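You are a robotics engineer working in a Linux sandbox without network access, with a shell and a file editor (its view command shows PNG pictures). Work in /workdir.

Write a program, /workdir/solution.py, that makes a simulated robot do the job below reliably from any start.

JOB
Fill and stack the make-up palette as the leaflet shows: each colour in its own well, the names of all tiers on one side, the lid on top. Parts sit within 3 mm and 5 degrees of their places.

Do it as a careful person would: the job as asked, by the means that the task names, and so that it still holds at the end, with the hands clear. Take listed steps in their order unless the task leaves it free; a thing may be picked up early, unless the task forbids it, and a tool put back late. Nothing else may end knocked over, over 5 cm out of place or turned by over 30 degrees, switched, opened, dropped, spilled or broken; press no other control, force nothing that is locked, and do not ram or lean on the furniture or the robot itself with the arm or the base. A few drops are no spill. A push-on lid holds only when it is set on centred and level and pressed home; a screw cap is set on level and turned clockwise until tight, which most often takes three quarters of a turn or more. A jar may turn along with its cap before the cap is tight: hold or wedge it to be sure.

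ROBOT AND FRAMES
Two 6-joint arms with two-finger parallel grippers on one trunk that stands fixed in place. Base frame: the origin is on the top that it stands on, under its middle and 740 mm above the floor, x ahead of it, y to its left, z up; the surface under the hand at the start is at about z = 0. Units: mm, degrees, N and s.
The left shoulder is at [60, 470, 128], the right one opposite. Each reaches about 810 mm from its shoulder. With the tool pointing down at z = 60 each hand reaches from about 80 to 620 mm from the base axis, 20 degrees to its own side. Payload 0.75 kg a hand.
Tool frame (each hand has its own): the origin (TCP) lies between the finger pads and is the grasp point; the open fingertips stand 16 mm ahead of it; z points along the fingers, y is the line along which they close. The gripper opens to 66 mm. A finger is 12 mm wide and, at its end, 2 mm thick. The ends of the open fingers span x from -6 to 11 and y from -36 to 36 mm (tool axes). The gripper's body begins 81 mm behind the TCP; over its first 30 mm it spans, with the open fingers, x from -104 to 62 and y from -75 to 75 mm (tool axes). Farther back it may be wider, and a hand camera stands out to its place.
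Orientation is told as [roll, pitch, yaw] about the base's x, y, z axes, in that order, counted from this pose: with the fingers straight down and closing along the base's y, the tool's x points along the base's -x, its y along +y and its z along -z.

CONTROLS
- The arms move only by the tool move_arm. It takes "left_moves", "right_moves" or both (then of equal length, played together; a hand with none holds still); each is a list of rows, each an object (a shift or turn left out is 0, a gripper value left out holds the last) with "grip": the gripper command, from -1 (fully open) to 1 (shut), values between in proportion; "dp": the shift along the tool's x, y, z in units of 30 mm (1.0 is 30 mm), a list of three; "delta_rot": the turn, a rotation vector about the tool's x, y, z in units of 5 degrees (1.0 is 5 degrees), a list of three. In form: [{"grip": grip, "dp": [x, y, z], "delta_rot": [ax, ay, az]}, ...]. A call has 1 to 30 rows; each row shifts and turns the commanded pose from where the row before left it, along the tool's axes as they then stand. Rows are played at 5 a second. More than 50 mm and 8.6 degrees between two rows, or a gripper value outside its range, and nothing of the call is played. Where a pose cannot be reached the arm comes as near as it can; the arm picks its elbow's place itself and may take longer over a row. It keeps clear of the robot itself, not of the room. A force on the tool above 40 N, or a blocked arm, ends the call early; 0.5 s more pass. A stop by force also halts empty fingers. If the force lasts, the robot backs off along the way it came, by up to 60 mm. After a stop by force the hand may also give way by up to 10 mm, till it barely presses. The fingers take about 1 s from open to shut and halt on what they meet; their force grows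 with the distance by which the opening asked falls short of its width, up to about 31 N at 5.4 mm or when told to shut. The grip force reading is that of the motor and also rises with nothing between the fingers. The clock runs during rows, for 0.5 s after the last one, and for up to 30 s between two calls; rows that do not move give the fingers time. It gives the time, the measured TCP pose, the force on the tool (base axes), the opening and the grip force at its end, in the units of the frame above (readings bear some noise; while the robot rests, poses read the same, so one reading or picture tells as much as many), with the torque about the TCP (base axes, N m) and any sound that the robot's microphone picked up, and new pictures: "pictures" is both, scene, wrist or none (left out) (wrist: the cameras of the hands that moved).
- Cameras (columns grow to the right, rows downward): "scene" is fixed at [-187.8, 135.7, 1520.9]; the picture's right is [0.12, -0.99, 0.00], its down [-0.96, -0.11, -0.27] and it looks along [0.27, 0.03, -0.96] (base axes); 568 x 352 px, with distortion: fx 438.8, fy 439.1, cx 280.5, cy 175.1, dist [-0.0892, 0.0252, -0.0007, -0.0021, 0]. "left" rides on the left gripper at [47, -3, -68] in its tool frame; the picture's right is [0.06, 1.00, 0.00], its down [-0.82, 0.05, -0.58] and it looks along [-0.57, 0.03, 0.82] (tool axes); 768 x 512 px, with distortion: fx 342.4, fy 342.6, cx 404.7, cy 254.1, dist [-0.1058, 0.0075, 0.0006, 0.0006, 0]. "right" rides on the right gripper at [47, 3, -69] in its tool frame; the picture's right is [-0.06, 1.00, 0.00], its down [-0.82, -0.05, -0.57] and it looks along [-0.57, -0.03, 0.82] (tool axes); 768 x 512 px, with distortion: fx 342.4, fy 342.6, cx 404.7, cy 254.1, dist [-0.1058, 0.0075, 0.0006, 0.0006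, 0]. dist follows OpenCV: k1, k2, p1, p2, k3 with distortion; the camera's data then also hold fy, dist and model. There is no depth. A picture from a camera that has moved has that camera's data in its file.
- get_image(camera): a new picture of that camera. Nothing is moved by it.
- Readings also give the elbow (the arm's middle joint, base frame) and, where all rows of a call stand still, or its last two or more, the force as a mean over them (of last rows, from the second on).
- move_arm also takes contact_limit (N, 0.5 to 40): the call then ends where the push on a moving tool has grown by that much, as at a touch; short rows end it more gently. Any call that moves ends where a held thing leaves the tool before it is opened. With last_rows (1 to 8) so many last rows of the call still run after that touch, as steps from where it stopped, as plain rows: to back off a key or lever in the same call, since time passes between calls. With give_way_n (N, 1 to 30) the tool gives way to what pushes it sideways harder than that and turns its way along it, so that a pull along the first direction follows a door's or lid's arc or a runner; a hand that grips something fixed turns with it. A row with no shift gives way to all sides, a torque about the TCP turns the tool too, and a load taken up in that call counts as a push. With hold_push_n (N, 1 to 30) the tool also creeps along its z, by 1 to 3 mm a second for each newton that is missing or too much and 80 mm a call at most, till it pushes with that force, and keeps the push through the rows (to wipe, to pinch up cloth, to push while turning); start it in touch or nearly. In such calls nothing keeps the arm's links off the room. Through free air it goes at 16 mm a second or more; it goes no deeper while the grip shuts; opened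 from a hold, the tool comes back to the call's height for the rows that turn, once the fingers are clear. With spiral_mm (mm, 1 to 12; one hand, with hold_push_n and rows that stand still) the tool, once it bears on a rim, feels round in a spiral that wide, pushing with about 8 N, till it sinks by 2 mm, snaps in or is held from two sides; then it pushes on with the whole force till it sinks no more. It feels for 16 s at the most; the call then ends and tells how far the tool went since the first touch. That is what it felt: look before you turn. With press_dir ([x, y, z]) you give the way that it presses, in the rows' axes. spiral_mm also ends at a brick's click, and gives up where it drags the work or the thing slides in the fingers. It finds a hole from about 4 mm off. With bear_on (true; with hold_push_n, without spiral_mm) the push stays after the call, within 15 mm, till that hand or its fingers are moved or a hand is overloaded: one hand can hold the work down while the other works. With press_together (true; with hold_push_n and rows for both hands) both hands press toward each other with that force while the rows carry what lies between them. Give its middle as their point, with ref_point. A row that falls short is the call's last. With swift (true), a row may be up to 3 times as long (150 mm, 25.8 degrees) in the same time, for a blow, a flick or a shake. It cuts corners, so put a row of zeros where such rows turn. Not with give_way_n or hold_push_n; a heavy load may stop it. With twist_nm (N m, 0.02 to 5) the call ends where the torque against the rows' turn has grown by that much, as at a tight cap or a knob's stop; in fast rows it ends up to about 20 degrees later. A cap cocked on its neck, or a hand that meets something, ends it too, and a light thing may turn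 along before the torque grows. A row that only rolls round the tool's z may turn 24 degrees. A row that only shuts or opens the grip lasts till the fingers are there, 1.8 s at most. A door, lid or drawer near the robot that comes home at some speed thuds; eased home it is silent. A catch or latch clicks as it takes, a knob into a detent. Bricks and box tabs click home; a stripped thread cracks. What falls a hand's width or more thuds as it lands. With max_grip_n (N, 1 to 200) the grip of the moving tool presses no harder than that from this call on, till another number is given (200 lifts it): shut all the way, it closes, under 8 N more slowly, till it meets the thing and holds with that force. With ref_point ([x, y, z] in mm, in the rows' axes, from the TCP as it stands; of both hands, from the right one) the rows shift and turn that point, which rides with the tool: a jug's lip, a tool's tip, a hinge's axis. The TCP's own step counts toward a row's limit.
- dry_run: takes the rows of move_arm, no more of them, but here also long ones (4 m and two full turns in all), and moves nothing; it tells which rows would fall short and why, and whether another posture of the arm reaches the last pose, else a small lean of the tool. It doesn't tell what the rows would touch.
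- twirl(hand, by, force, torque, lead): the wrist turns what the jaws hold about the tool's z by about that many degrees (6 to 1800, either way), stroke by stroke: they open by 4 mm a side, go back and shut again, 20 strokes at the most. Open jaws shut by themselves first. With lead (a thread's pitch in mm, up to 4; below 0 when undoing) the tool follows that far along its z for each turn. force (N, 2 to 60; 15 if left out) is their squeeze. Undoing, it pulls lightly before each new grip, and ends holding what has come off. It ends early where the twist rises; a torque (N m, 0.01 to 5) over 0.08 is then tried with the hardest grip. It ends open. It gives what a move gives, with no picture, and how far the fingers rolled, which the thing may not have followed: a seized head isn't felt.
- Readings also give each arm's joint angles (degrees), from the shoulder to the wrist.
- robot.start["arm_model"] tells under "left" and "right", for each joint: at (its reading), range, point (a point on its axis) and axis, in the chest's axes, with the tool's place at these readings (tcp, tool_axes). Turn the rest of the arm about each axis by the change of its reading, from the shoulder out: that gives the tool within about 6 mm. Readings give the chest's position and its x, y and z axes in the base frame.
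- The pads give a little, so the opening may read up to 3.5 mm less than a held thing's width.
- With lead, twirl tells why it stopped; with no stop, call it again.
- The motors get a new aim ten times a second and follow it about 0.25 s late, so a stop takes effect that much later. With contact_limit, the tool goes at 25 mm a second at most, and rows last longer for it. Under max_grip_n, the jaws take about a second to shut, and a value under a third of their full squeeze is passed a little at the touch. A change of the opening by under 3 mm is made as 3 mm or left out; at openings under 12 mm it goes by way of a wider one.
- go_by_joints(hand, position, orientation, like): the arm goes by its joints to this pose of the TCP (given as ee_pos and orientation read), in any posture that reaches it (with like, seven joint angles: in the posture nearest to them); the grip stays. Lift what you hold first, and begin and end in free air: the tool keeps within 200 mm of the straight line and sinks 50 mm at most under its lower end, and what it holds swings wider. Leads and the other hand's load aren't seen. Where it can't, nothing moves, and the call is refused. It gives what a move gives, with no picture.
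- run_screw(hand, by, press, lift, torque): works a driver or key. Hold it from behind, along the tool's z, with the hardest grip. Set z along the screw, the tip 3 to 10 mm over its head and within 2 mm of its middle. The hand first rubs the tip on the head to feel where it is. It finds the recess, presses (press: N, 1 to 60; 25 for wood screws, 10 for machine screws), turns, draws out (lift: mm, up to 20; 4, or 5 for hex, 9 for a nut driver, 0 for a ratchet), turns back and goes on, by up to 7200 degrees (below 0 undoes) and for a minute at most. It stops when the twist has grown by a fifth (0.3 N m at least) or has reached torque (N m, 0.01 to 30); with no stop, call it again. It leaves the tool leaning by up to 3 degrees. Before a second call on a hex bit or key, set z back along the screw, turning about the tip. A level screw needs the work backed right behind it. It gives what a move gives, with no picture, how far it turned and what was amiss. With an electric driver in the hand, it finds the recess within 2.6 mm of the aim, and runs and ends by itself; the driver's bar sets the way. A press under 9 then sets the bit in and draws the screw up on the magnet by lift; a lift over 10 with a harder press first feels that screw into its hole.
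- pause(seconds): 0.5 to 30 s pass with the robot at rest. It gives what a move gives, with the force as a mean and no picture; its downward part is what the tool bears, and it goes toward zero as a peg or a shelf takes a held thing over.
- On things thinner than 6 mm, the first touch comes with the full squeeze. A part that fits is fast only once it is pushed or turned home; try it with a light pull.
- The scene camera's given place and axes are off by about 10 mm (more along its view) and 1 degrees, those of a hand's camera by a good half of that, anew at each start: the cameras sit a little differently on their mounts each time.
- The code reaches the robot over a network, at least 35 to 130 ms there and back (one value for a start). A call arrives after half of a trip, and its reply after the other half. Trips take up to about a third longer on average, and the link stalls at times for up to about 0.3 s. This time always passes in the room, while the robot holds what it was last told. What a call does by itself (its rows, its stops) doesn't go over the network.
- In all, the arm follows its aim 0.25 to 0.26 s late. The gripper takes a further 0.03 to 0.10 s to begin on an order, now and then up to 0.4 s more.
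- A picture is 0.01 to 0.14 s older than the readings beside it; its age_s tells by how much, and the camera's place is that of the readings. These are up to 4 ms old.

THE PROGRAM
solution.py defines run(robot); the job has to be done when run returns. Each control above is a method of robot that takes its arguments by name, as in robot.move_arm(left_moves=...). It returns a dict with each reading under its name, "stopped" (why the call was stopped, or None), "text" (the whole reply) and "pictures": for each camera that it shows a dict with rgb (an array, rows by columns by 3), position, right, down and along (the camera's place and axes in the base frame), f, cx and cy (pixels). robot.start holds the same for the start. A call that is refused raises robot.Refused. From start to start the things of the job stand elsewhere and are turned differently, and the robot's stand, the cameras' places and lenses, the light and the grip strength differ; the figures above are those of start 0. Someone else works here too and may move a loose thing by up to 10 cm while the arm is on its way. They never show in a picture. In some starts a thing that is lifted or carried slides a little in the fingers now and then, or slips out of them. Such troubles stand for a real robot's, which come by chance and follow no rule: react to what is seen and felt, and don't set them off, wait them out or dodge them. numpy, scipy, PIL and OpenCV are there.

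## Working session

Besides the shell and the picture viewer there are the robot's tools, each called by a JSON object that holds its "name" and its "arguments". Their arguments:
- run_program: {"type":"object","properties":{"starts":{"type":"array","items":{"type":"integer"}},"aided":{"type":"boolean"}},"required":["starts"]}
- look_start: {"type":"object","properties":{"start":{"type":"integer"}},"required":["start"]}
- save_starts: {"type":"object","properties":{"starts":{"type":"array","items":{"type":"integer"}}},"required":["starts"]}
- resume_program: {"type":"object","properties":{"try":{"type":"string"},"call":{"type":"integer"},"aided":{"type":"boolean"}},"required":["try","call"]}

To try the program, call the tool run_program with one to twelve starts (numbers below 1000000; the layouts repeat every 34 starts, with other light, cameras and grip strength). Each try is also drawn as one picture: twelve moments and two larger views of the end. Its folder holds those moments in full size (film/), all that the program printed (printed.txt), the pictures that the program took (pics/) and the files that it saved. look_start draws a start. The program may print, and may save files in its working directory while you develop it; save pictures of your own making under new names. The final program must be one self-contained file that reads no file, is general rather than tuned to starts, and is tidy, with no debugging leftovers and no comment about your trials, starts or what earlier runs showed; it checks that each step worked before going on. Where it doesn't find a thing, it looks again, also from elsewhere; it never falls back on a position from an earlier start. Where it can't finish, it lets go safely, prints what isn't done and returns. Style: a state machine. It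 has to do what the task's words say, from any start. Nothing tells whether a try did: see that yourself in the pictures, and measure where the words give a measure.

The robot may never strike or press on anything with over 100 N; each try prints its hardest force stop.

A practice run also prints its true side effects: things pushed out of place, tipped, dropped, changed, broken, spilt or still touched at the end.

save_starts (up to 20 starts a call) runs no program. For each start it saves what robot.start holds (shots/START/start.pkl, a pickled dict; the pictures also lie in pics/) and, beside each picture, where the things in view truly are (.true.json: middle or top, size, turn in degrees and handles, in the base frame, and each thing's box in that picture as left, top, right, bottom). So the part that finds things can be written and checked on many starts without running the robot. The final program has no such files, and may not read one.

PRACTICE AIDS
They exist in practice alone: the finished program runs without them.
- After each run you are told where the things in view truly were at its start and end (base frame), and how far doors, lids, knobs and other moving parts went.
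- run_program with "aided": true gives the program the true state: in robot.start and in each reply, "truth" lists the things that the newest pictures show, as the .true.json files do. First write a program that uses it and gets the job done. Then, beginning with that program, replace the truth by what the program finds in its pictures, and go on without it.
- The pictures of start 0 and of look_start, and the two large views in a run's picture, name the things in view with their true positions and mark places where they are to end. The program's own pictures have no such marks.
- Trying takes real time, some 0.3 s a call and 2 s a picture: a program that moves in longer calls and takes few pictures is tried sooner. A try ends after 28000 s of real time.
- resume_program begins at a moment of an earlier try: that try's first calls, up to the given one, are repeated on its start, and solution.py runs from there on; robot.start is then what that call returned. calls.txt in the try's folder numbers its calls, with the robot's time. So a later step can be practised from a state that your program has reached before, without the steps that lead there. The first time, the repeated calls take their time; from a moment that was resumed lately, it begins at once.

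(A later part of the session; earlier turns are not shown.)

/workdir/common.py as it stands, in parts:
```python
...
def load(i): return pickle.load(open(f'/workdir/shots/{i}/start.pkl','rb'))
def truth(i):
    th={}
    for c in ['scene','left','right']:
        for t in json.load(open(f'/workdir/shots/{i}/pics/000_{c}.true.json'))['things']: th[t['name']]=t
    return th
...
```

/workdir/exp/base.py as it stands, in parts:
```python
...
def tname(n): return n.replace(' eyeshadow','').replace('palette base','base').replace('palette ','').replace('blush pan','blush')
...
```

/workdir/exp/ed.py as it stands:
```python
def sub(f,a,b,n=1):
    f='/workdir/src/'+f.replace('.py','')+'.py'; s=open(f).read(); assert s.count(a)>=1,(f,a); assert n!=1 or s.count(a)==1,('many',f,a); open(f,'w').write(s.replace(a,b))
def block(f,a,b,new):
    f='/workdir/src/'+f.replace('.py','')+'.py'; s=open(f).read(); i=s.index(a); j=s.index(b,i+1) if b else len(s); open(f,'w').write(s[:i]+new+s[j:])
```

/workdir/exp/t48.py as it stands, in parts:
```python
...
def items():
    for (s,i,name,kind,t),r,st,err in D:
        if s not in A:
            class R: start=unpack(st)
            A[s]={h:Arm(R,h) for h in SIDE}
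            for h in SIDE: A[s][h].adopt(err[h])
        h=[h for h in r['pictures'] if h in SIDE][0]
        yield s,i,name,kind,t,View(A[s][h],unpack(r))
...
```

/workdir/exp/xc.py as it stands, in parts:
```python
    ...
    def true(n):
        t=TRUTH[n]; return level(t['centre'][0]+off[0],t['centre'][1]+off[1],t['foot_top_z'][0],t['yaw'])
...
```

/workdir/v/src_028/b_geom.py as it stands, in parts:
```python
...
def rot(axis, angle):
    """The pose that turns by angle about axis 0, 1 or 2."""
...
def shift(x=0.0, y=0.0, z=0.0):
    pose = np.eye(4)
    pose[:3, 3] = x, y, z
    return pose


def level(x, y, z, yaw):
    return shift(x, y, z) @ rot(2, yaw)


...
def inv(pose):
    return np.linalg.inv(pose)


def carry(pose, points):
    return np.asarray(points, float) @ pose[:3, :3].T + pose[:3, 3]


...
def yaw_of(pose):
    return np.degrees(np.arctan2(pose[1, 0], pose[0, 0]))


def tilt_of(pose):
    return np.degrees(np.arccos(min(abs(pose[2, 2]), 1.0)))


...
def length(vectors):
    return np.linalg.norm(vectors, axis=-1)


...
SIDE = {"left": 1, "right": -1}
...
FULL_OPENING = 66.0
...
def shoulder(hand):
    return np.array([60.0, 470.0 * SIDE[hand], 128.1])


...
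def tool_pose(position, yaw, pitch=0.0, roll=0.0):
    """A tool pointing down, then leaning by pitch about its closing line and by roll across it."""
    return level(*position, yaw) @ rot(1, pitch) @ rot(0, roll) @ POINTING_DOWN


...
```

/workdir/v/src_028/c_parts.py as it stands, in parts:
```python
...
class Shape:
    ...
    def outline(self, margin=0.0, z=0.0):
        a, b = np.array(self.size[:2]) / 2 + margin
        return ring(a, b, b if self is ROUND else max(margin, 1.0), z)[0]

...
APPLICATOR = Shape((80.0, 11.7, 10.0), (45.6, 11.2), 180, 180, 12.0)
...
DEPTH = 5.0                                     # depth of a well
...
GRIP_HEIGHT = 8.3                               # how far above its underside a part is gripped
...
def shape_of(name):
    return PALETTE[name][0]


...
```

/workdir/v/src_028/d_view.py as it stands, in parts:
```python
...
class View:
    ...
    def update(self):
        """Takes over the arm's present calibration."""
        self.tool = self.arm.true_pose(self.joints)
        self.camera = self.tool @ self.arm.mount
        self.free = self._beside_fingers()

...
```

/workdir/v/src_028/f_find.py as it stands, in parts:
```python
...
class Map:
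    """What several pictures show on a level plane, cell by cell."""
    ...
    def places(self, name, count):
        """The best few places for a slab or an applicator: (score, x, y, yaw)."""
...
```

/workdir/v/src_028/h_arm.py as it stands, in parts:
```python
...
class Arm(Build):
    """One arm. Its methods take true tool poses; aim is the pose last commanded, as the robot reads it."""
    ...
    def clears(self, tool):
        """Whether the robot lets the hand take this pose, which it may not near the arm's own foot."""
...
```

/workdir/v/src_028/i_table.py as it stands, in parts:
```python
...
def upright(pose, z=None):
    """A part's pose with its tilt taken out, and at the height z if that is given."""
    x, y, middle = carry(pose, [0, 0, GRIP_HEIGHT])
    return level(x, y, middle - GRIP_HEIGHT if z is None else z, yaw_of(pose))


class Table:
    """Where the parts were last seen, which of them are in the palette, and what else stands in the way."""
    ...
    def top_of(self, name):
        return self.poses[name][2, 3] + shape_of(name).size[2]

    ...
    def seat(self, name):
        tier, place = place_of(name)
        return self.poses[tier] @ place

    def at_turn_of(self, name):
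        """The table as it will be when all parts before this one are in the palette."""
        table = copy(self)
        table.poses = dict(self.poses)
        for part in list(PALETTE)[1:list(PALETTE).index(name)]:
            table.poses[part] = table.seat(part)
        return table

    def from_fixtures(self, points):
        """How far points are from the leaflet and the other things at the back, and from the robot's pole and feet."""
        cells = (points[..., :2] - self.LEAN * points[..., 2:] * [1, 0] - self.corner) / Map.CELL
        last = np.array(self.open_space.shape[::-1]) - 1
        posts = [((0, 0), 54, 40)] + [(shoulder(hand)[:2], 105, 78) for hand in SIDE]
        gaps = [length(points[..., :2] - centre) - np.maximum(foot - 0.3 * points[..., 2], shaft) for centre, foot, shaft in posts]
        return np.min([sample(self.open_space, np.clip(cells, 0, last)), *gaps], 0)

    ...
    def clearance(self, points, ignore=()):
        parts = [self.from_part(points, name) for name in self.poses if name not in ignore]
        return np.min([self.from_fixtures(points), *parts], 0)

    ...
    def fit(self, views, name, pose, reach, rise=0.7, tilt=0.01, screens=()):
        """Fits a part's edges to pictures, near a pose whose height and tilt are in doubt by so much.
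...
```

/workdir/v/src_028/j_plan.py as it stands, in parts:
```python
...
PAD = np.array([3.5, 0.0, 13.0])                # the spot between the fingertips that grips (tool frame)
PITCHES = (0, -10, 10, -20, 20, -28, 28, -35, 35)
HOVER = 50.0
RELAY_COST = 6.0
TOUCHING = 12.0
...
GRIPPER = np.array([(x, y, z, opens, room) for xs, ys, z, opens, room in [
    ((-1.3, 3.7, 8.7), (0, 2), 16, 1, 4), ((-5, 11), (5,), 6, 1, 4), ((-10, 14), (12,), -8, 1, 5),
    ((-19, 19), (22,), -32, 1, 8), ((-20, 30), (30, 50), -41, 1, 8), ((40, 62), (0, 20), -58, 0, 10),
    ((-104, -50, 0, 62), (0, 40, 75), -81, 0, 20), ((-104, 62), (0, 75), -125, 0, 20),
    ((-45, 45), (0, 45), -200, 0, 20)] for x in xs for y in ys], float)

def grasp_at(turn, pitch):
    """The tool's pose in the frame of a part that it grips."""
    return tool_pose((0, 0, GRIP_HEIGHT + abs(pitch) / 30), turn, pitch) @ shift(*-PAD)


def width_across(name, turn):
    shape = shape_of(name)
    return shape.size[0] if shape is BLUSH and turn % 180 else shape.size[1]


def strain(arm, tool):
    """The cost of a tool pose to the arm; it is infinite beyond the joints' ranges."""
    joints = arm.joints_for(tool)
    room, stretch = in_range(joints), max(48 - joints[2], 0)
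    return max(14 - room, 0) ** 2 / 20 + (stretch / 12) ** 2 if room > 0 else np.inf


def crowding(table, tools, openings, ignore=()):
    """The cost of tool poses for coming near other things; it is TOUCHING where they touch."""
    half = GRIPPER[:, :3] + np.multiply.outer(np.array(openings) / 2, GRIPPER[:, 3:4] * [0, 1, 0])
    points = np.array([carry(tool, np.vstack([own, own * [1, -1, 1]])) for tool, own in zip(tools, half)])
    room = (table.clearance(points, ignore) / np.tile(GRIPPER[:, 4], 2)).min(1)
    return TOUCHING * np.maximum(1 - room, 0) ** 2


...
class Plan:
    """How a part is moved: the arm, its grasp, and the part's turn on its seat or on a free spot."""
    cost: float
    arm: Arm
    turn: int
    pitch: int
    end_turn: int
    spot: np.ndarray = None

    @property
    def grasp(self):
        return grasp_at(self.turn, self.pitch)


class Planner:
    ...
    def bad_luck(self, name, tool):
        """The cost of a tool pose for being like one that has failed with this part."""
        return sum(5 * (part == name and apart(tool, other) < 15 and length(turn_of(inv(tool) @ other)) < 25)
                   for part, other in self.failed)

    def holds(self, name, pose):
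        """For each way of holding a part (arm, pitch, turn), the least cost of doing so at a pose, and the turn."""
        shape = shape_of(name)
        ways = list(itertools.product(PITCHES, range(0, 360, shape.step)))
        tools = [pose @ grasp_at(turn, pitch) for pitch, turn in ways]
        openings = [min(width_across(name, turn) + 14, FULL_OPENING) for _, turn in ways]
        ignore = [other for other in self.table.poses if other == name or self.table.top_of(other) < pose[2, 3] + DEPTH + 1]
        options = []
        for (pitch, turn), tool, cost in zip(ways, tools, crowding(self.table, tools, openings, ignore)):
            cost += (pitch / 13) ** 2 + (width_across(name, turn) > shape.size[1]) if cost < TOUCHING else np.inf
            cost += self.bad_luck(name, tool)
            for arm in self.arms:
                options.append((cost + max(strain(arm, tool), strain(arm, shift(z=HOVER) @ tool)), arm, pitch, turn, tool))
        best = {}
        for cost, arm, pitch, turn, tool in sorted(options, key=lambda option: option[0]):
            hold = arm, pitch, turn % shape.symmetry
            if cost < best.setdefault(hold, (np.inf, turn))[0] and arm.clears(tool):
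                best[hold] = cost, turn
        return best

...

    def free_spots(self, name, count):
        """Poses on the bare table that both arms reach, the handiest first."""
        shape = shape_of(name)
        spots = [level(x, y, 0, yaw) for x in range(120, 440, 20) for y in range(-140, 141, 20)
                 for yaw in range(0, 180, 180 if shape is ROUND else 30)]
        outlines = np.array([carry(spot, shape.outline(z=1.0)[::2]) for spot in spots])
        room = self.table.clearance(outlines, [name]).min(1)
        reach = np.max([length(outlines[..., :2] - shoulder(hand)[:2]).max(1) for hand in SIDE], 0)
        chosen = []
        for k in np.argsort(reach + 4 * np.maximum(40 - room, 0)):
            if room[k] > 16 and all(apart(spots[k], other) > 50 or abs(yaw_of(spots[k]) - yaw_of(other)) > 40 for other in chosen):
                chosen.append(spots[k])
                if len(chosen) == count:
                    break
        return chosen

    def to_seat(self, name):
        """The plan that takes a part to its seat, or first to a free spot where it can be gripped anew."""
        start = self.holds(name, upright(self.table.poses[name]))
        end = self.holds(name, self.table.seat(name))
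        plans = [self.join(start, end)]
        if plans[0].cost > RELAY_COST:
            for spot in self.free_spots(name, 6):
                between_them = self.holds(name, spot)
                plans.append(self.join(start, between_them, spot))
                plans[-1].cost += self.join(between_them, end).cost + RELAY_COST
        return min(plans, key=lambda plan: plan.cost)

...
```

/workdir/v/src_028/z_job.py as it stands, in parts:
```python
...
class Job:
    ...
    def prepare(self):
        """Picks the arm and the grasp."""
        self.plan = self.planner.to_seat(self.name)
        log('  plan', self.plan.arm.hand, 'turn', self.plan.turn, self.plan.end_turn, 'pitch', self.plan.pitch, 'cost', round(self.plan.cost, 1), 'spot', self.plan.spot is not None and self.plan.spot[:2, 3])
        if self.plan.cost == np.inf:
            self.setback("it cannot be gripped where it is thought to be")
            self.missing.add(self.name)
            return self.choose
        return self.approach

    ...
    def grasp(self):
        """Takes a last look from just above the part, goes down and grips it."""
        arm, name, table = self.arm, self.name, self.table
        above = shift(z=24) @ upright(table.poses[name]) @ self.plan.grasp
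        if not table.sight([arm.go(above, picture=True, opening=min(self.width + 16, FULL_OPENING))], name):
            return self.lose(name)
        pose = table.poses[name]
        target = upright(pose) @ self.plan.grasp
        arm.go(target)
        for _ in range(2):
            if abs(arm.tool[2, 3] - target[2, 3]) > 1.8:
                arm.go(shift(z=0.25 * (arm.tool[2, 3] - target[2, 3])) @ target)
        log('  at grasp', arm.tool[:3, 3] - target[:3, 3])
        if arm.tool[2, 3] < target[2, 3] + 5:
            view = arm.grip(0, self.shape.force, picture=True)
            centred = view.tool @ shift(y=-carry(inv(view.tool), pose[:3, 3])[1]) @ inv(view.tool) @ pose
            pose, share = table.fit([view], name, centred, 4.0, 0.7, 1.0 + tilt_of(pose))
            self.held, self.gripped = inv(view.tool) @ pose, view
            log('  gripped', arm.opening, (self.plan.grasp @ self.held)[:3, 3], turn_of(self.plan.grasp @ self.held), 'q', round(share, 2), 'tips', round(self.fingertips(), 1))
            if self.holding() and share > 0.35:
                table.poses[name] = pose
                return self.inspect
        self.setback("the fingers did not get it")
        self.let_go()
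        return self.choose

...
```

```bash
cd /workdir/exp; cat > s1.py <<'EOF'
from base import *
class R: start=load(0)
arms=[Arm(R,h) for h in SIDE]
tb=Table.__new__(Table); tb.__dict__.update(pickle.load(open('../v/table_028_start1.pkl','rb'))); pl=Planner(arms,tb)
n='first applicator'
print(tb.front, tb.poses['base'][:3,3], yaw_of(tb.poses['base']))
tb2=tb.at_turn_of(n); pl=Planner(arms,tb2)
pose=upright(tb2.poses[n],0)
for pitch in PITCHES:
  for turn in (0,180):
    tool=pose@grasp_at(turn,pitch)
    half = GRIPPER[:, :3] + 26/2*GRIPPER[:, 3:4] * [0, 1, 0]
    pts=carry(tool,np.vstack([half,half*[1,-1,1]]))
    c=tb2.clearance(pts,[n]); k=np.argmin(c/np.tile(GRIPPER[:,4],2))
    print(pitch,turn,round(crowding(tb2,[tool],[26],[n])[0],1),c[k].round(1),np.vstack([half,half*[1,-1,1]])[k],pts[k].round(),'fix',tb2.from_fixtures(pts[k]).round(1),[ (round(strain(a,tool),1),round(strain(a,shift(z=50)@tool),1)) for a in arms])
img=np.uint8(np.clip(tb.open_space,0,60)*4); cv2.imwrite('../v/a.png',img[::-1,::-1].T if 0 else img)
print(tb.corner,img.shape,Map.CELL)
EOF
python3 s1.py
```

```text
510.0 [300.33 162.66  -0.62] 96.81143312859736
0 0 12.0 0.0 [-20. -63. -41.] [575. -72.  62.] fix 0.0 [(inf, inf), (np.float64(3.5), inf)]
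0 180 12.0 0.0 [ 30.  63. -41.] [573. -69.  62.] fix 0.0 [(inf, inf), (np.float64(3.8), inf)]
-10 0 12.0 0.0 [-50. -75. -81.] [576. -54. 110.] fix 0.0 [(inf, inf), (np.float64(6.2), inf)]
-10 180 12.0 0.0 [ 30.  63. -41.] [567. -62.  57.] fix 0.0 [(inf, inf), (np.float64(2.7), np.float64(11.6))]
10 0 12.0 0.0 [-20. -63. -41.] [569. -65.  58.] fix 0.0 [(inf, inf), (np.float64(2.6), np.float64(10.1))]
10 180 9.5 2.2 [ 62.  75. -81.] [572. -50. 111.] fix 2.2 [(inf, inf), (np.float64(7.1), inf)]
-20 0 11.5 0.4 [-50. -75. -81.] [587. -68. 116.] fix 0.4 [(inf, inf), (np.float64(15.0), inf)]
-20 180 12.0 0.0 [ 30.  63. -41.] [562. -56.  51.] fix 0.0 [(inf, inf), (np.float64(2.6), np.float64(6.8))]
20 0 12.0 0.0 [-20. -63. -41.] [564. -58.  52.] fix 0.0 [(inf, inf), (np.float64(2.7), np.float64(6.4))]
20 180 12.0 0.0 [ 62.  75. -81.] [584. -64. 117.] fix 0.0 [(inf, inf), (inf, inf)]
-28 0 4.3 8.0 [-50. -75. -81.] [597. -79. 117.] fix 8.0 [(inf, inf), (inf, inf)]
-28 180 12.0 0.0 [ 30.  63. -41.] [558. -52.  44.] fix 0.0 [(inf, inf), (np.float64(3.3), np.float64(5.7))]
28 0 12.0 0.0 [-20. -63. -41.] [560. -54.  46.] fix 0.0 [(inf, inf), (np.float64(3.6), np.float64(5.8))]
28 180 5.8 6.1 [ 62.  75. -81.] [594. -76. 120.] fix 6.1 [(inf, inf), (inf, inf)]
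-35 0 0.5 16.0 [-104.  -75.  -81.] [577. -56. 148.] fix 16.0 [(inf, inf), (inf, inf)]
-35 180 12.0 0.0 [ 30.  63. -41.] [556. -49.  39.] fix 0.0 [(inf, inf), (np.float64(4.7), np.float64(6.3))]
35 0 12.0 0.0 [-20. -43. -41.] [542. -64.  40.] fix 0.0 [(inf, inf), (np.float64(5.2), np.float64(6.6))]
35 180 1.3 13.4 [ 62.  75. -81.] [603. -86. 120.] fix 13.4 [(inf, inf), (inf, inf)]
[ -90. -640.] (474, 290) 3.0
```

{"name": "look_start", "arguments": {"start": 1}}

```text
time_s: 0.0
left_ee_pos: [326.8, 391.3, 259.0]
left_orientation: [0.2, 0.4, 0.0]
left_contact_force: [0.6, 0.5, 0.7]
left_wrist_torque: [-0.02, 0.03, -0.01]
left_width: 66.0
left_grasp_force: 0.1
left_joint angles: [16.5, -14.8, 0.0, 99.9, -0.1, 95.4, 16.4]
left_elbow: [41.9, 474.9, 433.2]
right_ee_pos: [396.0, -469.8, 204.4]
right_orientation: [-0.1, 0.6, -0.1]
right_contact_force: [-0.4, 0.2, 0.4]
right_wrist_torque: [0.01, 0.01, 0.0]
right_width: 66.0
right_grasp_force: 0.0
right_joint angles: [0.1, -3.8, 0.0, 99.1, -0.1, 85.4, 0.1]
right_elbow: [99.0, -470.1, 430.9]
chest position: [0.1, -0.0, 128.2]
chest axes: [[1.0, 0.0, 0.0], [0.0, 1.0, 0.0], [0.0, 0.0, 1.0]]
pictures: runs/029_start1/pics/000_scene.png, runs/029_start1/pics/000_right.png, runs/029_start1/pics/000_left.png
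```

View /workdir/runs/029_start1/pics/000_scene.png

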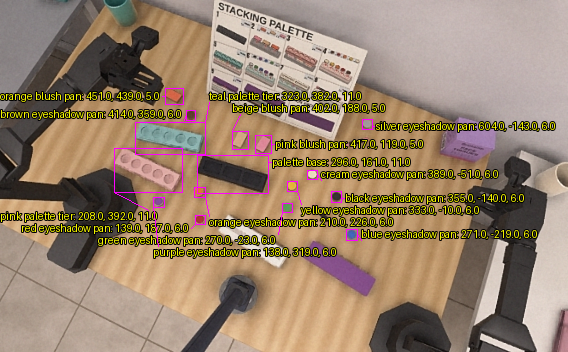

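```bash
cd /workdir; ls runs/028_start1/pics | tail -8; ls shots | head -50; python3 - <<'EOF'
import json,glob
for s in range(34):
    fs=glob.glob(f'/workdir/shots/{s}/**/*scene*.true.json',recursive=True)
    if not fs: continue
    d=json.load(open(fs[0]))
    if s==1: print(json.dumps(d)[:3000])
EOF
```

```text
451_right.json
451_right.png
453_right.json
453_right.png
455_right.json
455_right.png
457_right.json
457_right.png
0
1
10
11
12
13
14
15
16
17
18
19
2
20
21
22
23
24
25
26
27
28
29
3
30
31
32
33
4
5
6
7
8
9
{"time_s": 0.0, "things": [{"name": "palette base", "centre": [296.0, 161.0, 11.0], "size": [200.0, 54.0, 21.0], "yaw": -83.0, "tilt": 0, "foot_top_z": [0.0, 21.0], "box": [197, 155, 268, 193]}, {"name": "pink blush pan", "centre": [417.0, 119.0, 5.0], "size": [48.0, 30.0, 11.0], "yaw": 175.0, "tilt": 0, "foot_top_z": [0.0, 11.0], "box": [255, 135, 271, 153]}, {"name": "beige blush pan", "centre": [402.0, 188.0, 5.0], "size": [48.0, 30.0, 11.0], "yaw": 179.0, "tilt": 0, "foot_top_z": [0.0, 11.0], "box": [232, 131, 248, 149]}, {"name": "orange blush pan", "centre": [451.0, 439.0, 5.0], "size": [48.0, 30.0, 11.0], "yaw": 85.0, "tilt": 0, "foot_top_z": [0.0, 11.0], "box": [165, 88, 183, 104]}, {"name": "pink palette tier", "centre": [208.0, 392.0, 11.0], "size": [200.0, 54.0, 21.0], "yaw": -91.0, "tilt": 0, "foot_top_z": [0.0, 21.0], "box": [114, 148, 182, 192]}, {"name": "cream eyeshadow pan", "centre": [389.0, -51.0, 6.0], "size": [27.0, 27.0, 11.0], "yaw": -141.0, "tilt": 0, "foot_top_z": [0.0, 11.0], "box": [307, 170, 317, 179]}, {"name": "yellow eyeshadow pan", "centre": [333.0, -10.0, 6.0], "size": [27.0, 27.0, 11.0], "yaw": -15.0, "tilt": 0, "foot_top_z": [0.0, 11.0], "box": [287, 181, 297, 191]}, {"name": "orange eyeshadow pan", "centre": [210.0, 226.0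, 6.0], "size": [27.0, 27.0, 11.0], "yaw": -129.0, "tilt": 0, "foot_top_z": [0.0, 11.0], "box": [194, 187, 205, 197]}, {"name": "red eyeshadow pan", "centre": [139.0, 187.0, 6.0], "size": [27.0, 27.0, 11.0], "yaw": 32.0, "tilt": 0, "foot_top_z": [0.0, 11.0], "box": [195, 215, 205, 224]}, {"name": "brown eyeshadow pan", "centre": [414.0, 359.0, 6.0], "size": [27.0, 27.0, 11.0], "yaw": 112.0, "tilt": 0, "foot_top_z": [0.0, 11.0], "box": [186, 110, 195, 120]}, {"name": "teal palette tier", "centre": [323.0, 382.0, 11.0], "size": [200.0, 54.0, 21.0], "yaw": -79.0, "tilt": 0, "foot_top_z": [0.0, 21.0], "box": [135, 122, 205, 154]}, {"name": "silver eyeshadow pan", "centre": [604.0, -143.0, 6.0], "size": [27.0, 27.0, 11.0], "yaw": 176.0, "tilt": 0, "foot_top_z": [0.0, 11.0], "box": [362, 119, 372, 129]}, {"name": "green eyeshadow pan", "centre": [270.0, -23.0, 6.0], "size": [27.0, 27.0, 11.0], "yaw": 60.0, "tilt": 0, "foot_top_z": [0.0, 11.0], "box": [282, 203, 292, 212]}, {"name": "blue eyeshadow pan", "centre": [271.0, -219.0, 6.0], "size": [27.0, 27.0, 11.0], "yaw": -34.0, "tilt": 0, "foot_top_z": [0.0, 11.0], "box": [346, 229, 357, 240]}, {"name": "purple eyeshadow pan", "centre": [138.0, 319.0, 6.0], "size": [27.0, 27.0, 11.0], "yaw": 14.0, "tilt": 0, "foot_top_z": [0.0, 11.0], "box": [153, 197, 164, 207]}, {"name": "black eyeshadow pan", "centre": [355.0, -140.0, 6.0], "size": [27.0, 27.0, 11.0], "yaw": -48.0, "tilt": 0, "foot_top_z": [0.0, 11.0], "box": [331, 191, 341, 202]}]}
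```

View /workdir/runs/028_start1/pics/457_right.png

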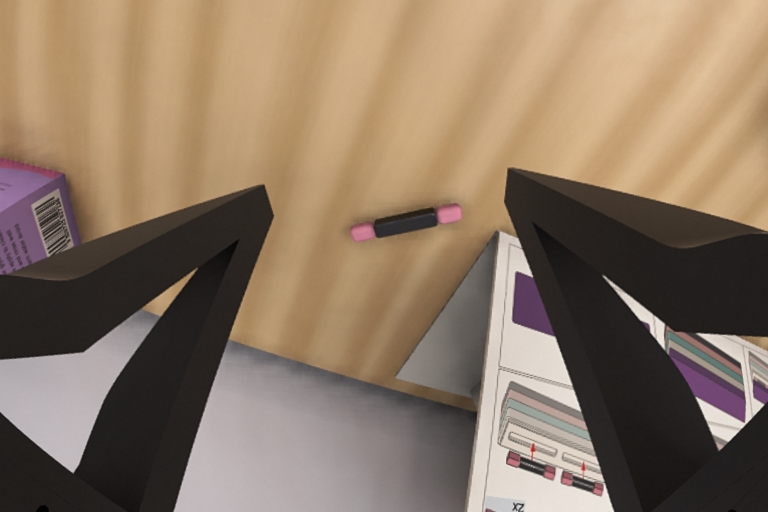

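```bash
cd /workdir; cat exp/base.py; python3 - <<'EOF'
import json,glob
names=set()
for s in range(34):
    for f in glob.glob(f'/workdir/shots/{s}/**/*.true.json',recursive=True):
        d=json.load(open(f))
        for t in d['things']: names.add(t['name'])
print(names)
EOF
```

```text
import sys,time,glob; sys.path.insert(0,'/workdir')
from common import load,truth,pickle,montage,bgr,json
for f in sorted(glob.glob('/workdir/src/[a-y]_*.py')): exec(compile(open(f).read(),f,'exec'))
np.set_printoptions(precision=2,suppress=True,linewidth=200)
def tname(n): return n.replace(' eyeshadow','').replace('palette base','base').replace('palette ','').replace('blush pan','blush')
def tpose(t): return level(t['centre'][0],t['centre'][1],t['foot_top_z'][0],t['yaw'])
class FakeArm:
    def __init__(s,h,start):
        s.hand=h; s.offsets=np.zeros(6); s.mount=inv(read_tool(start,h))@read_camera(start['pictures'][h]); s.mount[:3,3]=47,-3*SIDE[h],-68
import __main__
for _n in ("View","Build"): setattr(__main__,_n,globals()[_n])
def show(v,g=0.8): return (255*(np.ascontiguousarray(v.rgb[...,::-1])/255.)**g).astype(np.uint8)
def calviews(k):
    V=pickle.load(open(f'/workdir/v/cal{k}.pkl','rb'))
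    for v in V: v.rgb=v.rgb.astype(np.float32); v.tint=v.tint.astype(np.float32); v.update()
    return V
def readlog(run):
    f=open(glob.glob(f'/workdir/runs/{run}*/log.pk')[0],'rb'); L=[]
    while True:
        try: L.append(pickle.load(f))
        except EOFError: return L
def unpack(r):
    r=dict(r)
    if r.get('pictures'): r['pictures']={c:dict(p,rgb=cv2.imdecode(p['rgb'],1)) for c,p in r['pictures'].items()}
    return r
import os
def surveyed(s,run='015',redo=False):
    L=readlog(f'{run}_start{s}'+'/'*0) if False else [x for x in _log(f'/workdir/runs/{run}_start{s}/log.pk')]
    class R: start=unpack(L[0][2])
    arms={h:Arm(R,h) for h in SIDE}; views=[]; T=dict(truth(s%34)); T={tname(n):t for n,t in T.items()}
    for n,k,r in L[1:]:
        for t in r.get('truth',[]): T[tname(t['name'])]=t
        for h in r.get('pictures') or (): 
            if h in SIDE: views.append(View(arms[h],unpack(r)))
    f=f'/workdir/v/err{s}.pkl'
    if os.path.exists(f) and not redo:
        for h,e in pickle.load(open(f,'rb')).items(): arms[h].adopt(e)
        for v in views: v.update()
    else:
        fingers=[]
        for a in arms.values():
            V=[v for v in views if v.arm is a]; F=max((FingerOutline(v) for v in V[:4]),key=lambda f:f.quality); e=a.errors; e[6:12]=F.change; a.adopt(e); fingers.append(F)
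        for v in views: v.update()
        e=calibrate(list(arms.values()),fingers,views)
        for (h,a),F in zip(arms.items(),fingers): print(s,h,len(e[h]),np.percentile(e[h],[50,90,100]),'F',F.quality.round(2),np.sqrt((F.misfit(a.errors[6:12])**2).mean()).round(2),a.errors)
        pickle.dump({h:a.errors for h,a in arms.items()},open(f,'wb'))
    return arms,views,T
def _log(p):
    f=open(p,'rb')
    while True:
        try: yield pickle.load(f)
        except EOFError: return
STARTS=[3,6,7,8,10,11,12,13]
def top(views,T,z,hx,hy,s=4):
    X,Y=np.meshgrid(np.arange(-hx,hx,1/s),np.arange(hy,-hy,-1/s)); P=carry(T,np.stack([X,Y,X*0+z],-1))
    return [(sample(v.rgb,v.project(P))[...,::-1]*(0.3+0.7*v.shows(v.project(P))[...,None])).astype(np.uint8) for v in views]
def log(*a): print(*a)
def replay(run):
    L=list(_log(f'/workdir/runs/{run}/log.pk'))
    class R: start=unpack(L[0][2])
    arms={h:Arm(R,h) for h in SIDE}
    f=f'/workdir/v/err_{run}.pkl'
    if os.path.exists(f):
        for h,e in pickle.load(open(f,'rb')).items(): arms[h].adopt(e)
    else:
        views=[]
        for n,k,r in L[1:]:
            views+=[View(arms[h],unpack(r)) for h in (r.get('pictures') or ()) if h in SIDE]
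            if len(views)==32: break
        calibrate(list(arms.values()),views)
        pickle.dump({h:a.errors for h,a in arms.items()},open(f,'wb'))
    return L,arms
def viewat(L,arms,i):
    r=L[i][2]; h=[h for h in r['pictures'] if h in SIDE][0]; return View(arms[h],unpack(r))
def truthat(L,i): return {tname(t['name']):t for t in L[i][2].get('truth',[])}
def crop(v,centre,half=70,scale=3,g=0.8,marks=()):
    c=v.project(np.array(centre,float)); M=np.float32([[scale,0,half*scale-c[0]*scale],[0,scale,half*scale-c[1]*scale]])
    im=cv2.warpAffine(show(v,g),M,(2*half*scale,)*2,flags=cv2.INTER_CUBIC)
    for P,col in marks:
        for q in v.project(P): cv2.circle(im,tuple(np.int32(np.round(M@np.r_[q,1]))),1,col,-1)
    return im
def grid(ims,n):
    ims=list(ims)+[ims[0]*0]*(-len(ims)%n); return np.vstack([np.hstack(ims[j:j+n]) for j in range(0,len(ims),n)])
Arm.clears=lambda s,t: True
{'cream eyeshadow pan', 'orange blush pan', 'blue eyeshadow pan', 'black eyeshadow pan', 'white palette tier', 'orange eyeshadow pan', 'red eyeshadow pan', 'pink palette tier', 'beige blush pan', 'yellow eyeshadow pan', 'pink blush pan', 'palette base', 'green eyeshadow pan', 'purple eyeshadow pan', 'teal palette tier', 'brown eyeshadow pan', 'silver eyeshadow pan'}
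```

```bash
cd /workdir; cat common.py | head -40; cd exp; cat > s2.py <<'EOF'
from base import *
rows=[]
for s in range(34):
    for n,t in dict(truth(s)).items():
        p=np.array(t['centre'][:2]); d=min(length(p-shoulder(h)[:2]) for h in SIDE)
        rows.append((d,s,tname(n),p,t['yaw']))
rows.sort(key=lambda r:-r[0])
for r in rows[:25]: print(round(r[0]),*r[1:])
print(len(rows))
for f in sorted(glob.glob('../v/table_0*.pkl')):
    tb=Table.__new__(Table); tb.__dict__.update(pickle.load(open(f,'rb')))
    print(f[11:-4],'front',tb.front,*[f"| {n[:3]} {tb.poses[n][:2,3].round()} {yaw_of(tb.poses[n]):.0f} d{min(length(tb.poses[n][:2,3]-shoulder(h)[:2]) for h in SIDE):.0f} f{tb.from_fixtures(carry(tb.poses[n],shape_of(n).outline())).min():.0f}" for n in ('first applicator','second applicator','lid') if n in tb.poses])
EOF
python3 s2.py
```

```text
import numpy as np, pickle, json, cv2
from scipy.spatial.transform import Rotation as Rot
R0=np.diag([-1.,1,-1])
def Rof(o): return Rot.from_euler('xyz',o,degrees=True).as_matrix()@R0
def load(i): return pickle.load(open(f'/workdir/shots/{i}/start.pkl','rb'))
def truth(i):
    th={}
    for c in ['scene','left','right']:
        for t in json.load(open(f'/workdir/shots/{i}/pics/000_{c}.true.json'))['things']: th[t['name']]=t
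    return th
np.set_printoptions(precision=3,suppress=True,linewidth=200)
def Kof(c): return np.array([[c['f'],0,c['cx']],[0,c['fy'],c['cy']],[0,0,1.]])
def Rc(c): return np.array([c['right'],c['down'],c['along']]).T
def proj(c,P):
    P=np.asarray(P,float); Q=(P.reshape(-1,3)-c['position'])@Rc(c)
    return cv2.projectPoints(Q,np.zeros(3),np.zeros(3),Kof(c),np.array(c['dist']))[0].reshape(P.shape[:-1]+(2,))
def topview(c,z=10,x=(750,-100),y=(700,-700),s=1.0):
    Y,X=np.meshgrid(np.arange(y[0],y[1],-s),np.arange(x[0],x[1],-s))
    uv=proj(c,np.stack([X,Y,X*0+z],-1)).astype(np.float32)
    return cv2.remap(np.ascontiguousarray(c['rgb'][...,::-1]),uv[...,0],uv[...,1],cv2.INTER_CUBIC)
def pic(l): return l['pictures'][l['hand']]
def bgr(c): return np.ascontiguousarray(c['rgb'][...,::-1])
def montage(ims,n,path,rot=True,s=1.0):
    ims=[cv2.rotate(i,cv2.ROTATE_180) if rot else i for i in ims]
    if s!=1: ims=[cv2.resize(i,None,fx=s,fy=s,interpolation=cv2.INTER_AREA if s<1 else cv2.INTER_CUBIC) for i in ims]
    while len(ims)%n: ims.append(ims[0]*0)
    cv2.imwrite(path,np.vstack([np.hstack(ims[j:j+n]) for j in range(0,len(ims),n)]))
690 3 yellow pan [ 648. -108.] -7.0
640 25 beige blush [518.  23.] 95.0
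639 19 orange pan [494.   1.] -98.0
635 1 silver pan [ 604. -143.] 176.0
632 10 orange pan [565.  90.] 63.0
631 6 beige blush [483.   2.] -1.0
631 11 pink blush [513. -31.] 80.0
629 10 red pan [496.  16.] 157.0
626 3 blue pan [ 567. -102.] -54.0
625 2 pink blush [520.  47.] -70.0
625 0 silver pan [ 580. -124.] 35.0
619 26 red pan [518.  53.] 113.0
616 33 brown pan [461.  -3.] -84.0
615 5 green pan [613. 200.] -24.0
613 4 beige blush [456.   2.] -85.0
610 15 yellow pan [492. -39.] 145.0
609 5 orange blush [526.  78.] 88.0
607 23 yellow pan [527.  83.] -105.0
606 2 yellow pan [ 613. -223.] -86.0
604 26 yellow pan [512. -70.] -138.0
603 14 orange blush [467.  25.] -179.0
602 12 orange blush [481.  40.] 175.0
602 2 black pan [489. -48.] 62.0
598 24 orange blush [490.  55.] -51.0
594 28 beige blush [470. -40.] -43.0
544
022_start13 front 519.0 | fir [ 432. -262.] 99 d426 f181 | sec [ 550. -145.] 107 d588 f33 | lid [ 339. -238.] 98 d363 f185
022_start14 front 567.0 | fir [ 277. -120.] 93 d412 f229 | sec [ 483. -195.] 29 d505 f48 | lid [ 308. -330.] 79 d285 f104
022_start3 front 567.0 | fir [470.   5.] 71 d620 f80 | sec [442. -90.] 155 d539 f98 | lid [ 325. -136.] 88 d427 f212
022_start8 front 525.0 | fir [ 194. -137.] -1 d359 f150 | sec [439. -49.] 10 d566 f46 | lid [ 318. -223.] 115 d357 f172
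023_start15 front 567.0 | fir [260. -70.] 139 d447 f179 | sec [ 275. -190.] 93 d353 f217 | lid [ 358. -321.] 12 d333 f126
023_start16 front 543.0 | fir [476.   5.] 106 d623 f58 | sec [ 367. -365.] 6 d324 f180 | lid [ 344. -234.] 75 d370 f159
023_start17 front 567.0 | fir [461. -36.] 154 d591 f69 | sec [ 537. -140.] 3 d580 f69 | lid [ 302. -149.] 92 d402 f208
023_start18 front 573.0 | fir [399.  50.] 101 d540 f161 | sec [474.  41.] 73 d596 f84 | lid [ 365. -128.] 96 d458 f188
023_start19 front 564.0 | fir [ 531. -302.] 94 d500 f33 | sec [ 491. -135.] 7 d546 f36 | lid [ 321. -331.] 90 d295 f133
023_start20 front 522.0 | fir [ 444. -214.] 31 d461 f48 | sec [ 574. -282.] 36 d547 f52 | lid [ 297. -253.] 87 d322 f135
024_start17 front 567.0 | fir [461. -36.] 153 d591 f69 | sec [ 538. -141.] 3 d581 f70 | lid [ 301. -149.] 92 d402 f208
024_start21 front 513.0 | fir [402.  38.] 57 d551 f90 | sec [179. -82.] 74 d406 f135 | lid [ 427. -256.] 9 d425 f103
024_start22 front 567.0 | fir [423. -94.] 134 d523 f116 | sec [ 459. -258.] 43 d452 f142 | lid [ 345. -204.] 90 d390 f195
024_start23 front 576.0 | fir [492. 140.] 169 d544 f46 | sec [ 536. -148.] 74 d575 f27 | lid [ 401. -210.] 78 d429 f132
024_start24 front 570.0 | fir [ 527. -273.] 89 d507 f44 | sec [ 384. -482.] 100 d324 f207 | lid [ 298. -276.] 47 d307 f100
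024_start25 front 573.0 | fir [ 378. -111.] 104 d480 f181 | sec [ 482. -448.] 120 d422 f193 | lid [ 376. -336.] 96 d343 f180
028_start1 front 510.0 | fir [ 541. -130.] 130 d589 f30 | sec [ 296. -122.] 68 d420 f211 | lid [ 177. -220.] 82 d276 f70
```

```bash
cd /workdir/exp; grep -n "def tool_pose" -A8 ../src/b_geom.py; grep -n "def fit_held" -B2 -A45 ../src/e_edges.py; cat > s3.py <<'EOF'
from base import *
class R: start=load(0)
arms=[Arm(R,h) for h in SIDE]
rng=np.random.default_rng(0); res=[]
for f in ('028_start1','023_start20','024_start23'):
    tb=Table.__new__(Table); tb.__dict__.update(pickle.load(open(f'../v/table_{f}.pkl','rb'))); tb.poses={}
    k=0
    while k<60:
        pose=level(rng.uniform(400,660),rng.uniform(-300,200),0,rng.uniform(0,180))
        d=min(length(pose[:2,3]-shoulder(h)[:2]) for h in SIDE); fx=tb.from_fixtures(carry(pose,APPLICATOR.outline())).min()
        if d>660 or fx<20 or (d<560 and fx>50): continue
        k+=1; best={}
        for roll in (0,-12,12,-22,22):
          for slide in (0,-15,15):
            ways=list(itertools.product(PITCHES,(0,180)))
            tools=[pose@rot(2,t)@tool_pose((slide,0,GRIP_HEIGHT+abs(p)/30),0,p,roll)@shift(*-PAD) for p,t in ways]
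            cs=crowding(tb,tools,[26]*len(tools))
            best[roll,slide]=min(c+(p/13)**2+min(max(strain(a,T),strain(a,shift(z=50)@T)) for a in arms) if c<12 else np.inf for c,T,(p,t) in zip(cs,tools,ways))
        res.append((d,fx,best[0,0],min(best[0,s] for s in (0,-15,15)),min(best[r,0] for r in (0,-12,12)),min(best[r,0] for r in (0,-12,12,-22,22)),min(best.values())))
res=np.array(res); print((res[:,2:]==np.inf).mean(0),(res[:,2:]>15).mean(0)); print(res[res[:,2]>20].round(0))
EOF
timeout 500 python3 s3.py
```

```text
112:def tool_pose(position, yaw, pitch=0.0, roll=0.0):
113-    """A tool pointing down, then leaning by pitch about its closing line and by roll across it."""
114-    return level(*position, yaw) @ rot(1, pitch) @ rot(0, roll) @ POINTING_DOWN
115-
116-
117-def read_tool(reply, hand):
118-    pose = shift(*reply[hand + "_ee_pos"])
119-    pose[:3, :3] = Rotation.from_euler("xyz", reply[hand + "_orientation"], degrees=True).as_matrix()
120-    return pose @ POINTING_DOWN
177-
178-
179:def fit_held(view, shape, held, turn):
180-    """Fits a part between the fingers, where it can only slide along the pads and swing about the closing line.
181-
182-    Gives its pose in the tool's frame and how well that is borne out. A slide has to show plainly to count."""
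183-    fits = []
184-    for reach, slack in ((1.5, 0.04), (5.0, 4.0)):
185-        spread = np.array([slack, 0.2, slack, 0.3, 1.5 * slack, 0.3])
186-        if shape in PANS:
187-            fits.append(fit_face([view], shape, view.tool @ held, reach, spread, turn))
188-        else:
189-            fits.append(fit_edges([view], shape, view.tool @ held, reach, spread, ways=(0, 2, 4)))
190-    pose, share = fits[int(fits[1][1] > fits[0][1] + 0.1)]
191-    return inv(view.tool) @ pose, share
[0.1  0.1  0.01 0.   0.  ] [0.12 0.12 0.02 0.   0.  ]
[[638.  69.  inf  inf  21.   0.   0.]
 [625.  99.  22.  18.   1.   0.   0.]
 [595.  55.  inf  inf   0.   0.   0.]
 [611.  33.  inf  inf   4.   0.   0.]
 [611.  49.  inf  inf   2.   0.   0.]
 [644.  81.  inf  inf   3.   0.   0.]
 [654.  23.  inf  inf   4.   1.   1.]
 [650.  38.  inf  inf  11.   5.   5.]
 [592.  35.  inf  inf   6.   0.   0.]
 [558.  20.  inf  inf   0.   0.   0.]
 [627.  23.  inf  inf   1.   0.   0.]
 [602.  50.  inf  inf   1.   0.   0.]
 [630.  34.  27.  18.   7.   3.   2.]
 [620.  46.  inf  inf  23.   0.   0.]
 [635.  22.  inf  inf  inf   8.   4.]
 [591.  33.  inf  inf  11.   0.   0.]
 [626.  40.  inf  inf  inf   0.   0.]
 [535.  22.  inf  inf   1.   0.   0.]
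 [615. 133.  inf  inf   0.   0.   0.]
 [603. 116.  inf  inf   0.   0.   0.]]
```

```bash
cd /workdir; cat exp/ed.py; cat > /tmp/e1.py <<'EOF'
import sys; sys.path.insert(0,'/workdir/exp')
from ed import *
sub('j_plan','''HOVER = 50.0
''','''ROLLS = (0, -10, 10, -18, 18)                   # only an applicator is slim enough to be gripped with a roll
HOVER = 50.0
''')
sub('j_plan','''def grasp_at(turn, pitch):
    """The tool's pose in the frame of a part that it grips."""
    return tool_pose((0, 0, GRIP_HEIGHT + abs(pitch) / 30), turn, pitch) @ shift(*-PAD)
''','''def grasp_at(turn, pitch, roll):
    """The tool's pose in the frame of a part that it grips."""
    return tool_pose((0, 0, GRIP_HEIGHT + max(abs(pitch) / 30, abs(roll) / 20)), turn, pitch, roll) @ shift(*-PAD)
''')
sub('j_plan','''    pitch: int
    end_turn: int''','''    lean: tuple
    end_turn: int''')
sub('j_plan','grasp_at(self.turn, self.pitch)','grasp_at(self.turn, *self.lean)')
block('j_plan','    def holds(self','    def free_spots(','''    def holds(self, name, pose, rolls=ROLLS):
        """For each way of holding a part (arm, lean, turn), the least cost of doing so at a pose, and the turn."""
        shape = shape_of(name)
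        leans = itertools.product(PITCHES, rolls if shape is APPLICATOR else (0,))
        ways = list(itertools.product(leans, range(0, 360, shape.step)))
        tools = [pose @ grasp_at(turn, *lean) for lean, turn in ways]
        openings = [min(width_across(name, turn) + 14, FULL_OPENING) for _, turn in ways]
        ignore = [other for other in self.table.poses if other == name or self.table.top_of(other) < pose[2, 3] + DEPTH + 1]
        options = []
        for (lean, turn), tool, cost in zip(ways, tools, crowding(self.table, tools, openings, ignore)):
            awkward = (lean[0] / 13) ** 2 + (lean[1] / 8) ** 2 + (width_across(name, turn) > shape.size[1])
            cost += awkward + self.bad_luck(name, tool) if cost < TOUCHING else np.inf
            for arm in self.arms:
                options.append((cost + max(strain(arm, tool), strain(arm, shift(z=HOVER) @ tool)), arm, lean, turn, tool))
        best = {}
        for cost, arm, lean, turn, tool in sorted(options, key=lambda option: option[0]):
            hold = arm, lean, turn % shape.symmetry
            if cost < best.setdefault(hold, (np.inf, turn))[0] and arm.clears(tool):
                best[hold] = cost, turn
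        return best

    @staticmethod
    def join(start, end, spot=None):
        """The best plan for the holds at two places."""
        hold = min(end, key=lambda hold: start[hold][0] + end[hold][0])
        return Plan(start[hold][0] + end[hold][0], hold[0], start[hold][1], hold[1], end[hold][1] - start[hold][1], spot)

''')
sub('j_plan','end = self.holds(name, self.table.seat(name))','end = self.holds(name, self.table.seat(name), rolls=(0,))')
sub('z_job',"'pitch', self.plan.pitch,","'lean', self.plan.lean,")
sub('z_job','''            centred = view.tool @ shift(y=-carry(inv(view.tool), pose[:3, 3])[1]) @ inv(view.tool) @ pose
            pose, share = table.fit([view], name, centred, 4.0, 0.7, 1.0 + tilt_of(pose))
''','''            aside = carry(inv(view.tool) @ pose, [0, 0, GRIP_HEIGHT])[1]
            centred = shift(*-aside * view.tool[:3, 1]) @ pose
            pose, share = table.fit([view], name, centred, 4.0, 0.7, 1.0 + tilt_of(pose) + abs(self.plan.lean[1]) / 3)
''')
EOF
python3 /tmp/e1.py; grep -n "pitch" src/z_job.py; sed -i 's/p\.pitch/p.lean/g' exp/plansim.py; cd exp; timeout 500 python3 plansim.py ../v/table_028_start1.pkl ../v/table_023_start16.pkl ../v/table_022_start3.pkl ../v/table_023_start20.pkl
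```

```text
def sub(f,a,b,n=1):
    f='/workdir/src/'+f.replace('.py','')+'.py'; s=open(f).read(); assert s.count(a)>=1,(f,a); assert n!=1 or s.count(a)==1,('many',f,a); open(f,'w').write(s.replace(a,b))
def block(f,a,b,new):
    f='/workdir/src/'+f.replace('.py','')+'.py'; s=open(f).read(); i=s.index(a); j=s.index(b,i+1) if b else len(s); open(f,'w').write(s[:i]+new+s[j:])
4:# Tool poses of the left arm: heading and distance from its shoulder, height, spin, pitch and roll.
15:def lookout(hand, heading, distance, z, spin, pitch, roll):
18:    return tool_pose(position, side * (heading + spin), pitch, side * roll)
_028_start1 [300. 163.] 97 t 6 pink tier l(20, 0) 6; silver pan r(20, 0) 6; [blue pan relay (0, 0) 6] [black pan relay (0, 0) 6] [first applicator relay (0, -10) 9] [second applicator relay (0, 0) 6] [lid relay (0, 0) 6]
_023_start16 [311.  83.] 85 t 4 [black pan relay (0, 0) 6] [second applicator relay (0, 0) 6]
_022_start3 [223. 118.] 175 t 7 yellow pan r(35, 0) 15; silver pan r(-20, 0) 5; [white tier relay (0, 0) 6] first applicator l(20, 0) 10; [second applicator relay (0, 0) 6] [lid relay (0, 0) 6]
_023_start20 [275.  -1.] 90 t 3
```

```bash
cd /workdir; for s in 5 7 6 9 10; do echo "== $s"; grep -B7 "does not go down" runs/028_start$s/out.txt | grep -E "swing|  at (11|10|9|8) |go down" | cut -c1-210; done
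```

```text
== 5
  at 11 miss 1.32 [ 1.11  0.36 13.65]
  at 10 miss 0.46 [ 0.3  -0.23 10.85]
  swing 2.4 [0.13 0.12 0.1 ] [-4.95  1.64  0.01] q 0.69 True TRUE [-0.6  0.4  0. ] yaw 94 tilt 8
yellow pan: it does not go down
  at 11 miss 0.83 [ 0.01 -0.7  13.18]
  swing 3.6 [-0.41 -0.44  1.87] [-5.53  5.2  -0.01] q 0.69 True TRUE [ 0.4  0.5 -1. ] yaw -5 tilt 8
green pan: it does not go down
  at 11 miss 1.1 [-0.93  0.35 10.06]
  at 10 miss 0.99 [-0.51 -0.75 12.42]
  swing 4.6 [-0.79 -0.92  1.12] [-7.3   6.45 -0.04] q 0.69 False TRUE [ 1.4  0.6 -1. ] yaw -3 tilt 10
green pan: it does not go down
== 7
  at 11 miss 0.83 [ 0.33 -0.68 12.46]
  swing 3.9 [ 0.21 -0.15  2.78] [ 0.16 -8.45 -0.02] q 0.69 True TRUE [ 0.9  0.5 -1. ] yaw 39 tilt 8
cream pan: it does not go down
  at 11 miss 0.26 [ 0.12 -0.27 12.54]
  swing 2.6 [-0.72  0.03  0.49] [0.14 5.55 0.01] q 0.69 False TRUE [-0.5  0.7  0. ] yaw 163 tilt 5
green pan: it does not go down
  at 11 miss 0.44 [ 0.06  0.26 12.88]
  swing 3.5 [-0.85  0.01  1.37] [0.3  7.54 0.02] q 0.67 True TRUE [ 0.5 -0.3 -1. ] yaw 162 tilt 7
green pan: it does not go down
  at 11 miss 0.65 [ 0.49  0.2  15.55]
  swing 3.2 [-0.05 -0.68  1.49] [-6.89  0.24  0.01] q 0.72 True TRUE [-0.  1. -1.] yaw 51 tilt 8
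blue pan: it does not go down
  at 11 miss 0.4 [ 0.29 -0.09 14.62]
  swing 3.3 [-0.03 -0.82  0.54] [-7.05  0.37  0.02] q 0.72 False TRUE [-0.  0. -1.] yaw 50 tilt 7
blue pan: it does not go down
  at 11 miss 0.4 [ 0.38 -0.03 14.68]
  swing 2.7 [-0.09 -0.29  1.47] [-4.19  4.05 -0.  ] q 0.69 True TRUE [-0.5  0.3 -1. ] yaw -141 tilt 6
purple pan: it does not go down
  at 11 miss 0.45 [ 0.25 -0.01 13.22]
  swing 2.3 [-0.06 -0.13 -0.48] [ 0.04  1.62 -0.06] q 0.77 False TRUE?
second applicator: it does not go down
== 6
== 9
  at 11 miss 0.92 [-0.43  0.77 14.4 ]
  swing 4.1 [ 0.05 -0.    0.76] [ 0.   -2.92  0.12] q 0.78 False TRUE?
second applicator: it does not go down
== 10
  at 11 miss 0.74 [ 0.66  0.01 12.36]
  swing 2.2 [ 0.04  0.05 -1.76] [-0.01 -1.54  0.05] q 0.74 False TRUE?
first applicator: it does not go down
```

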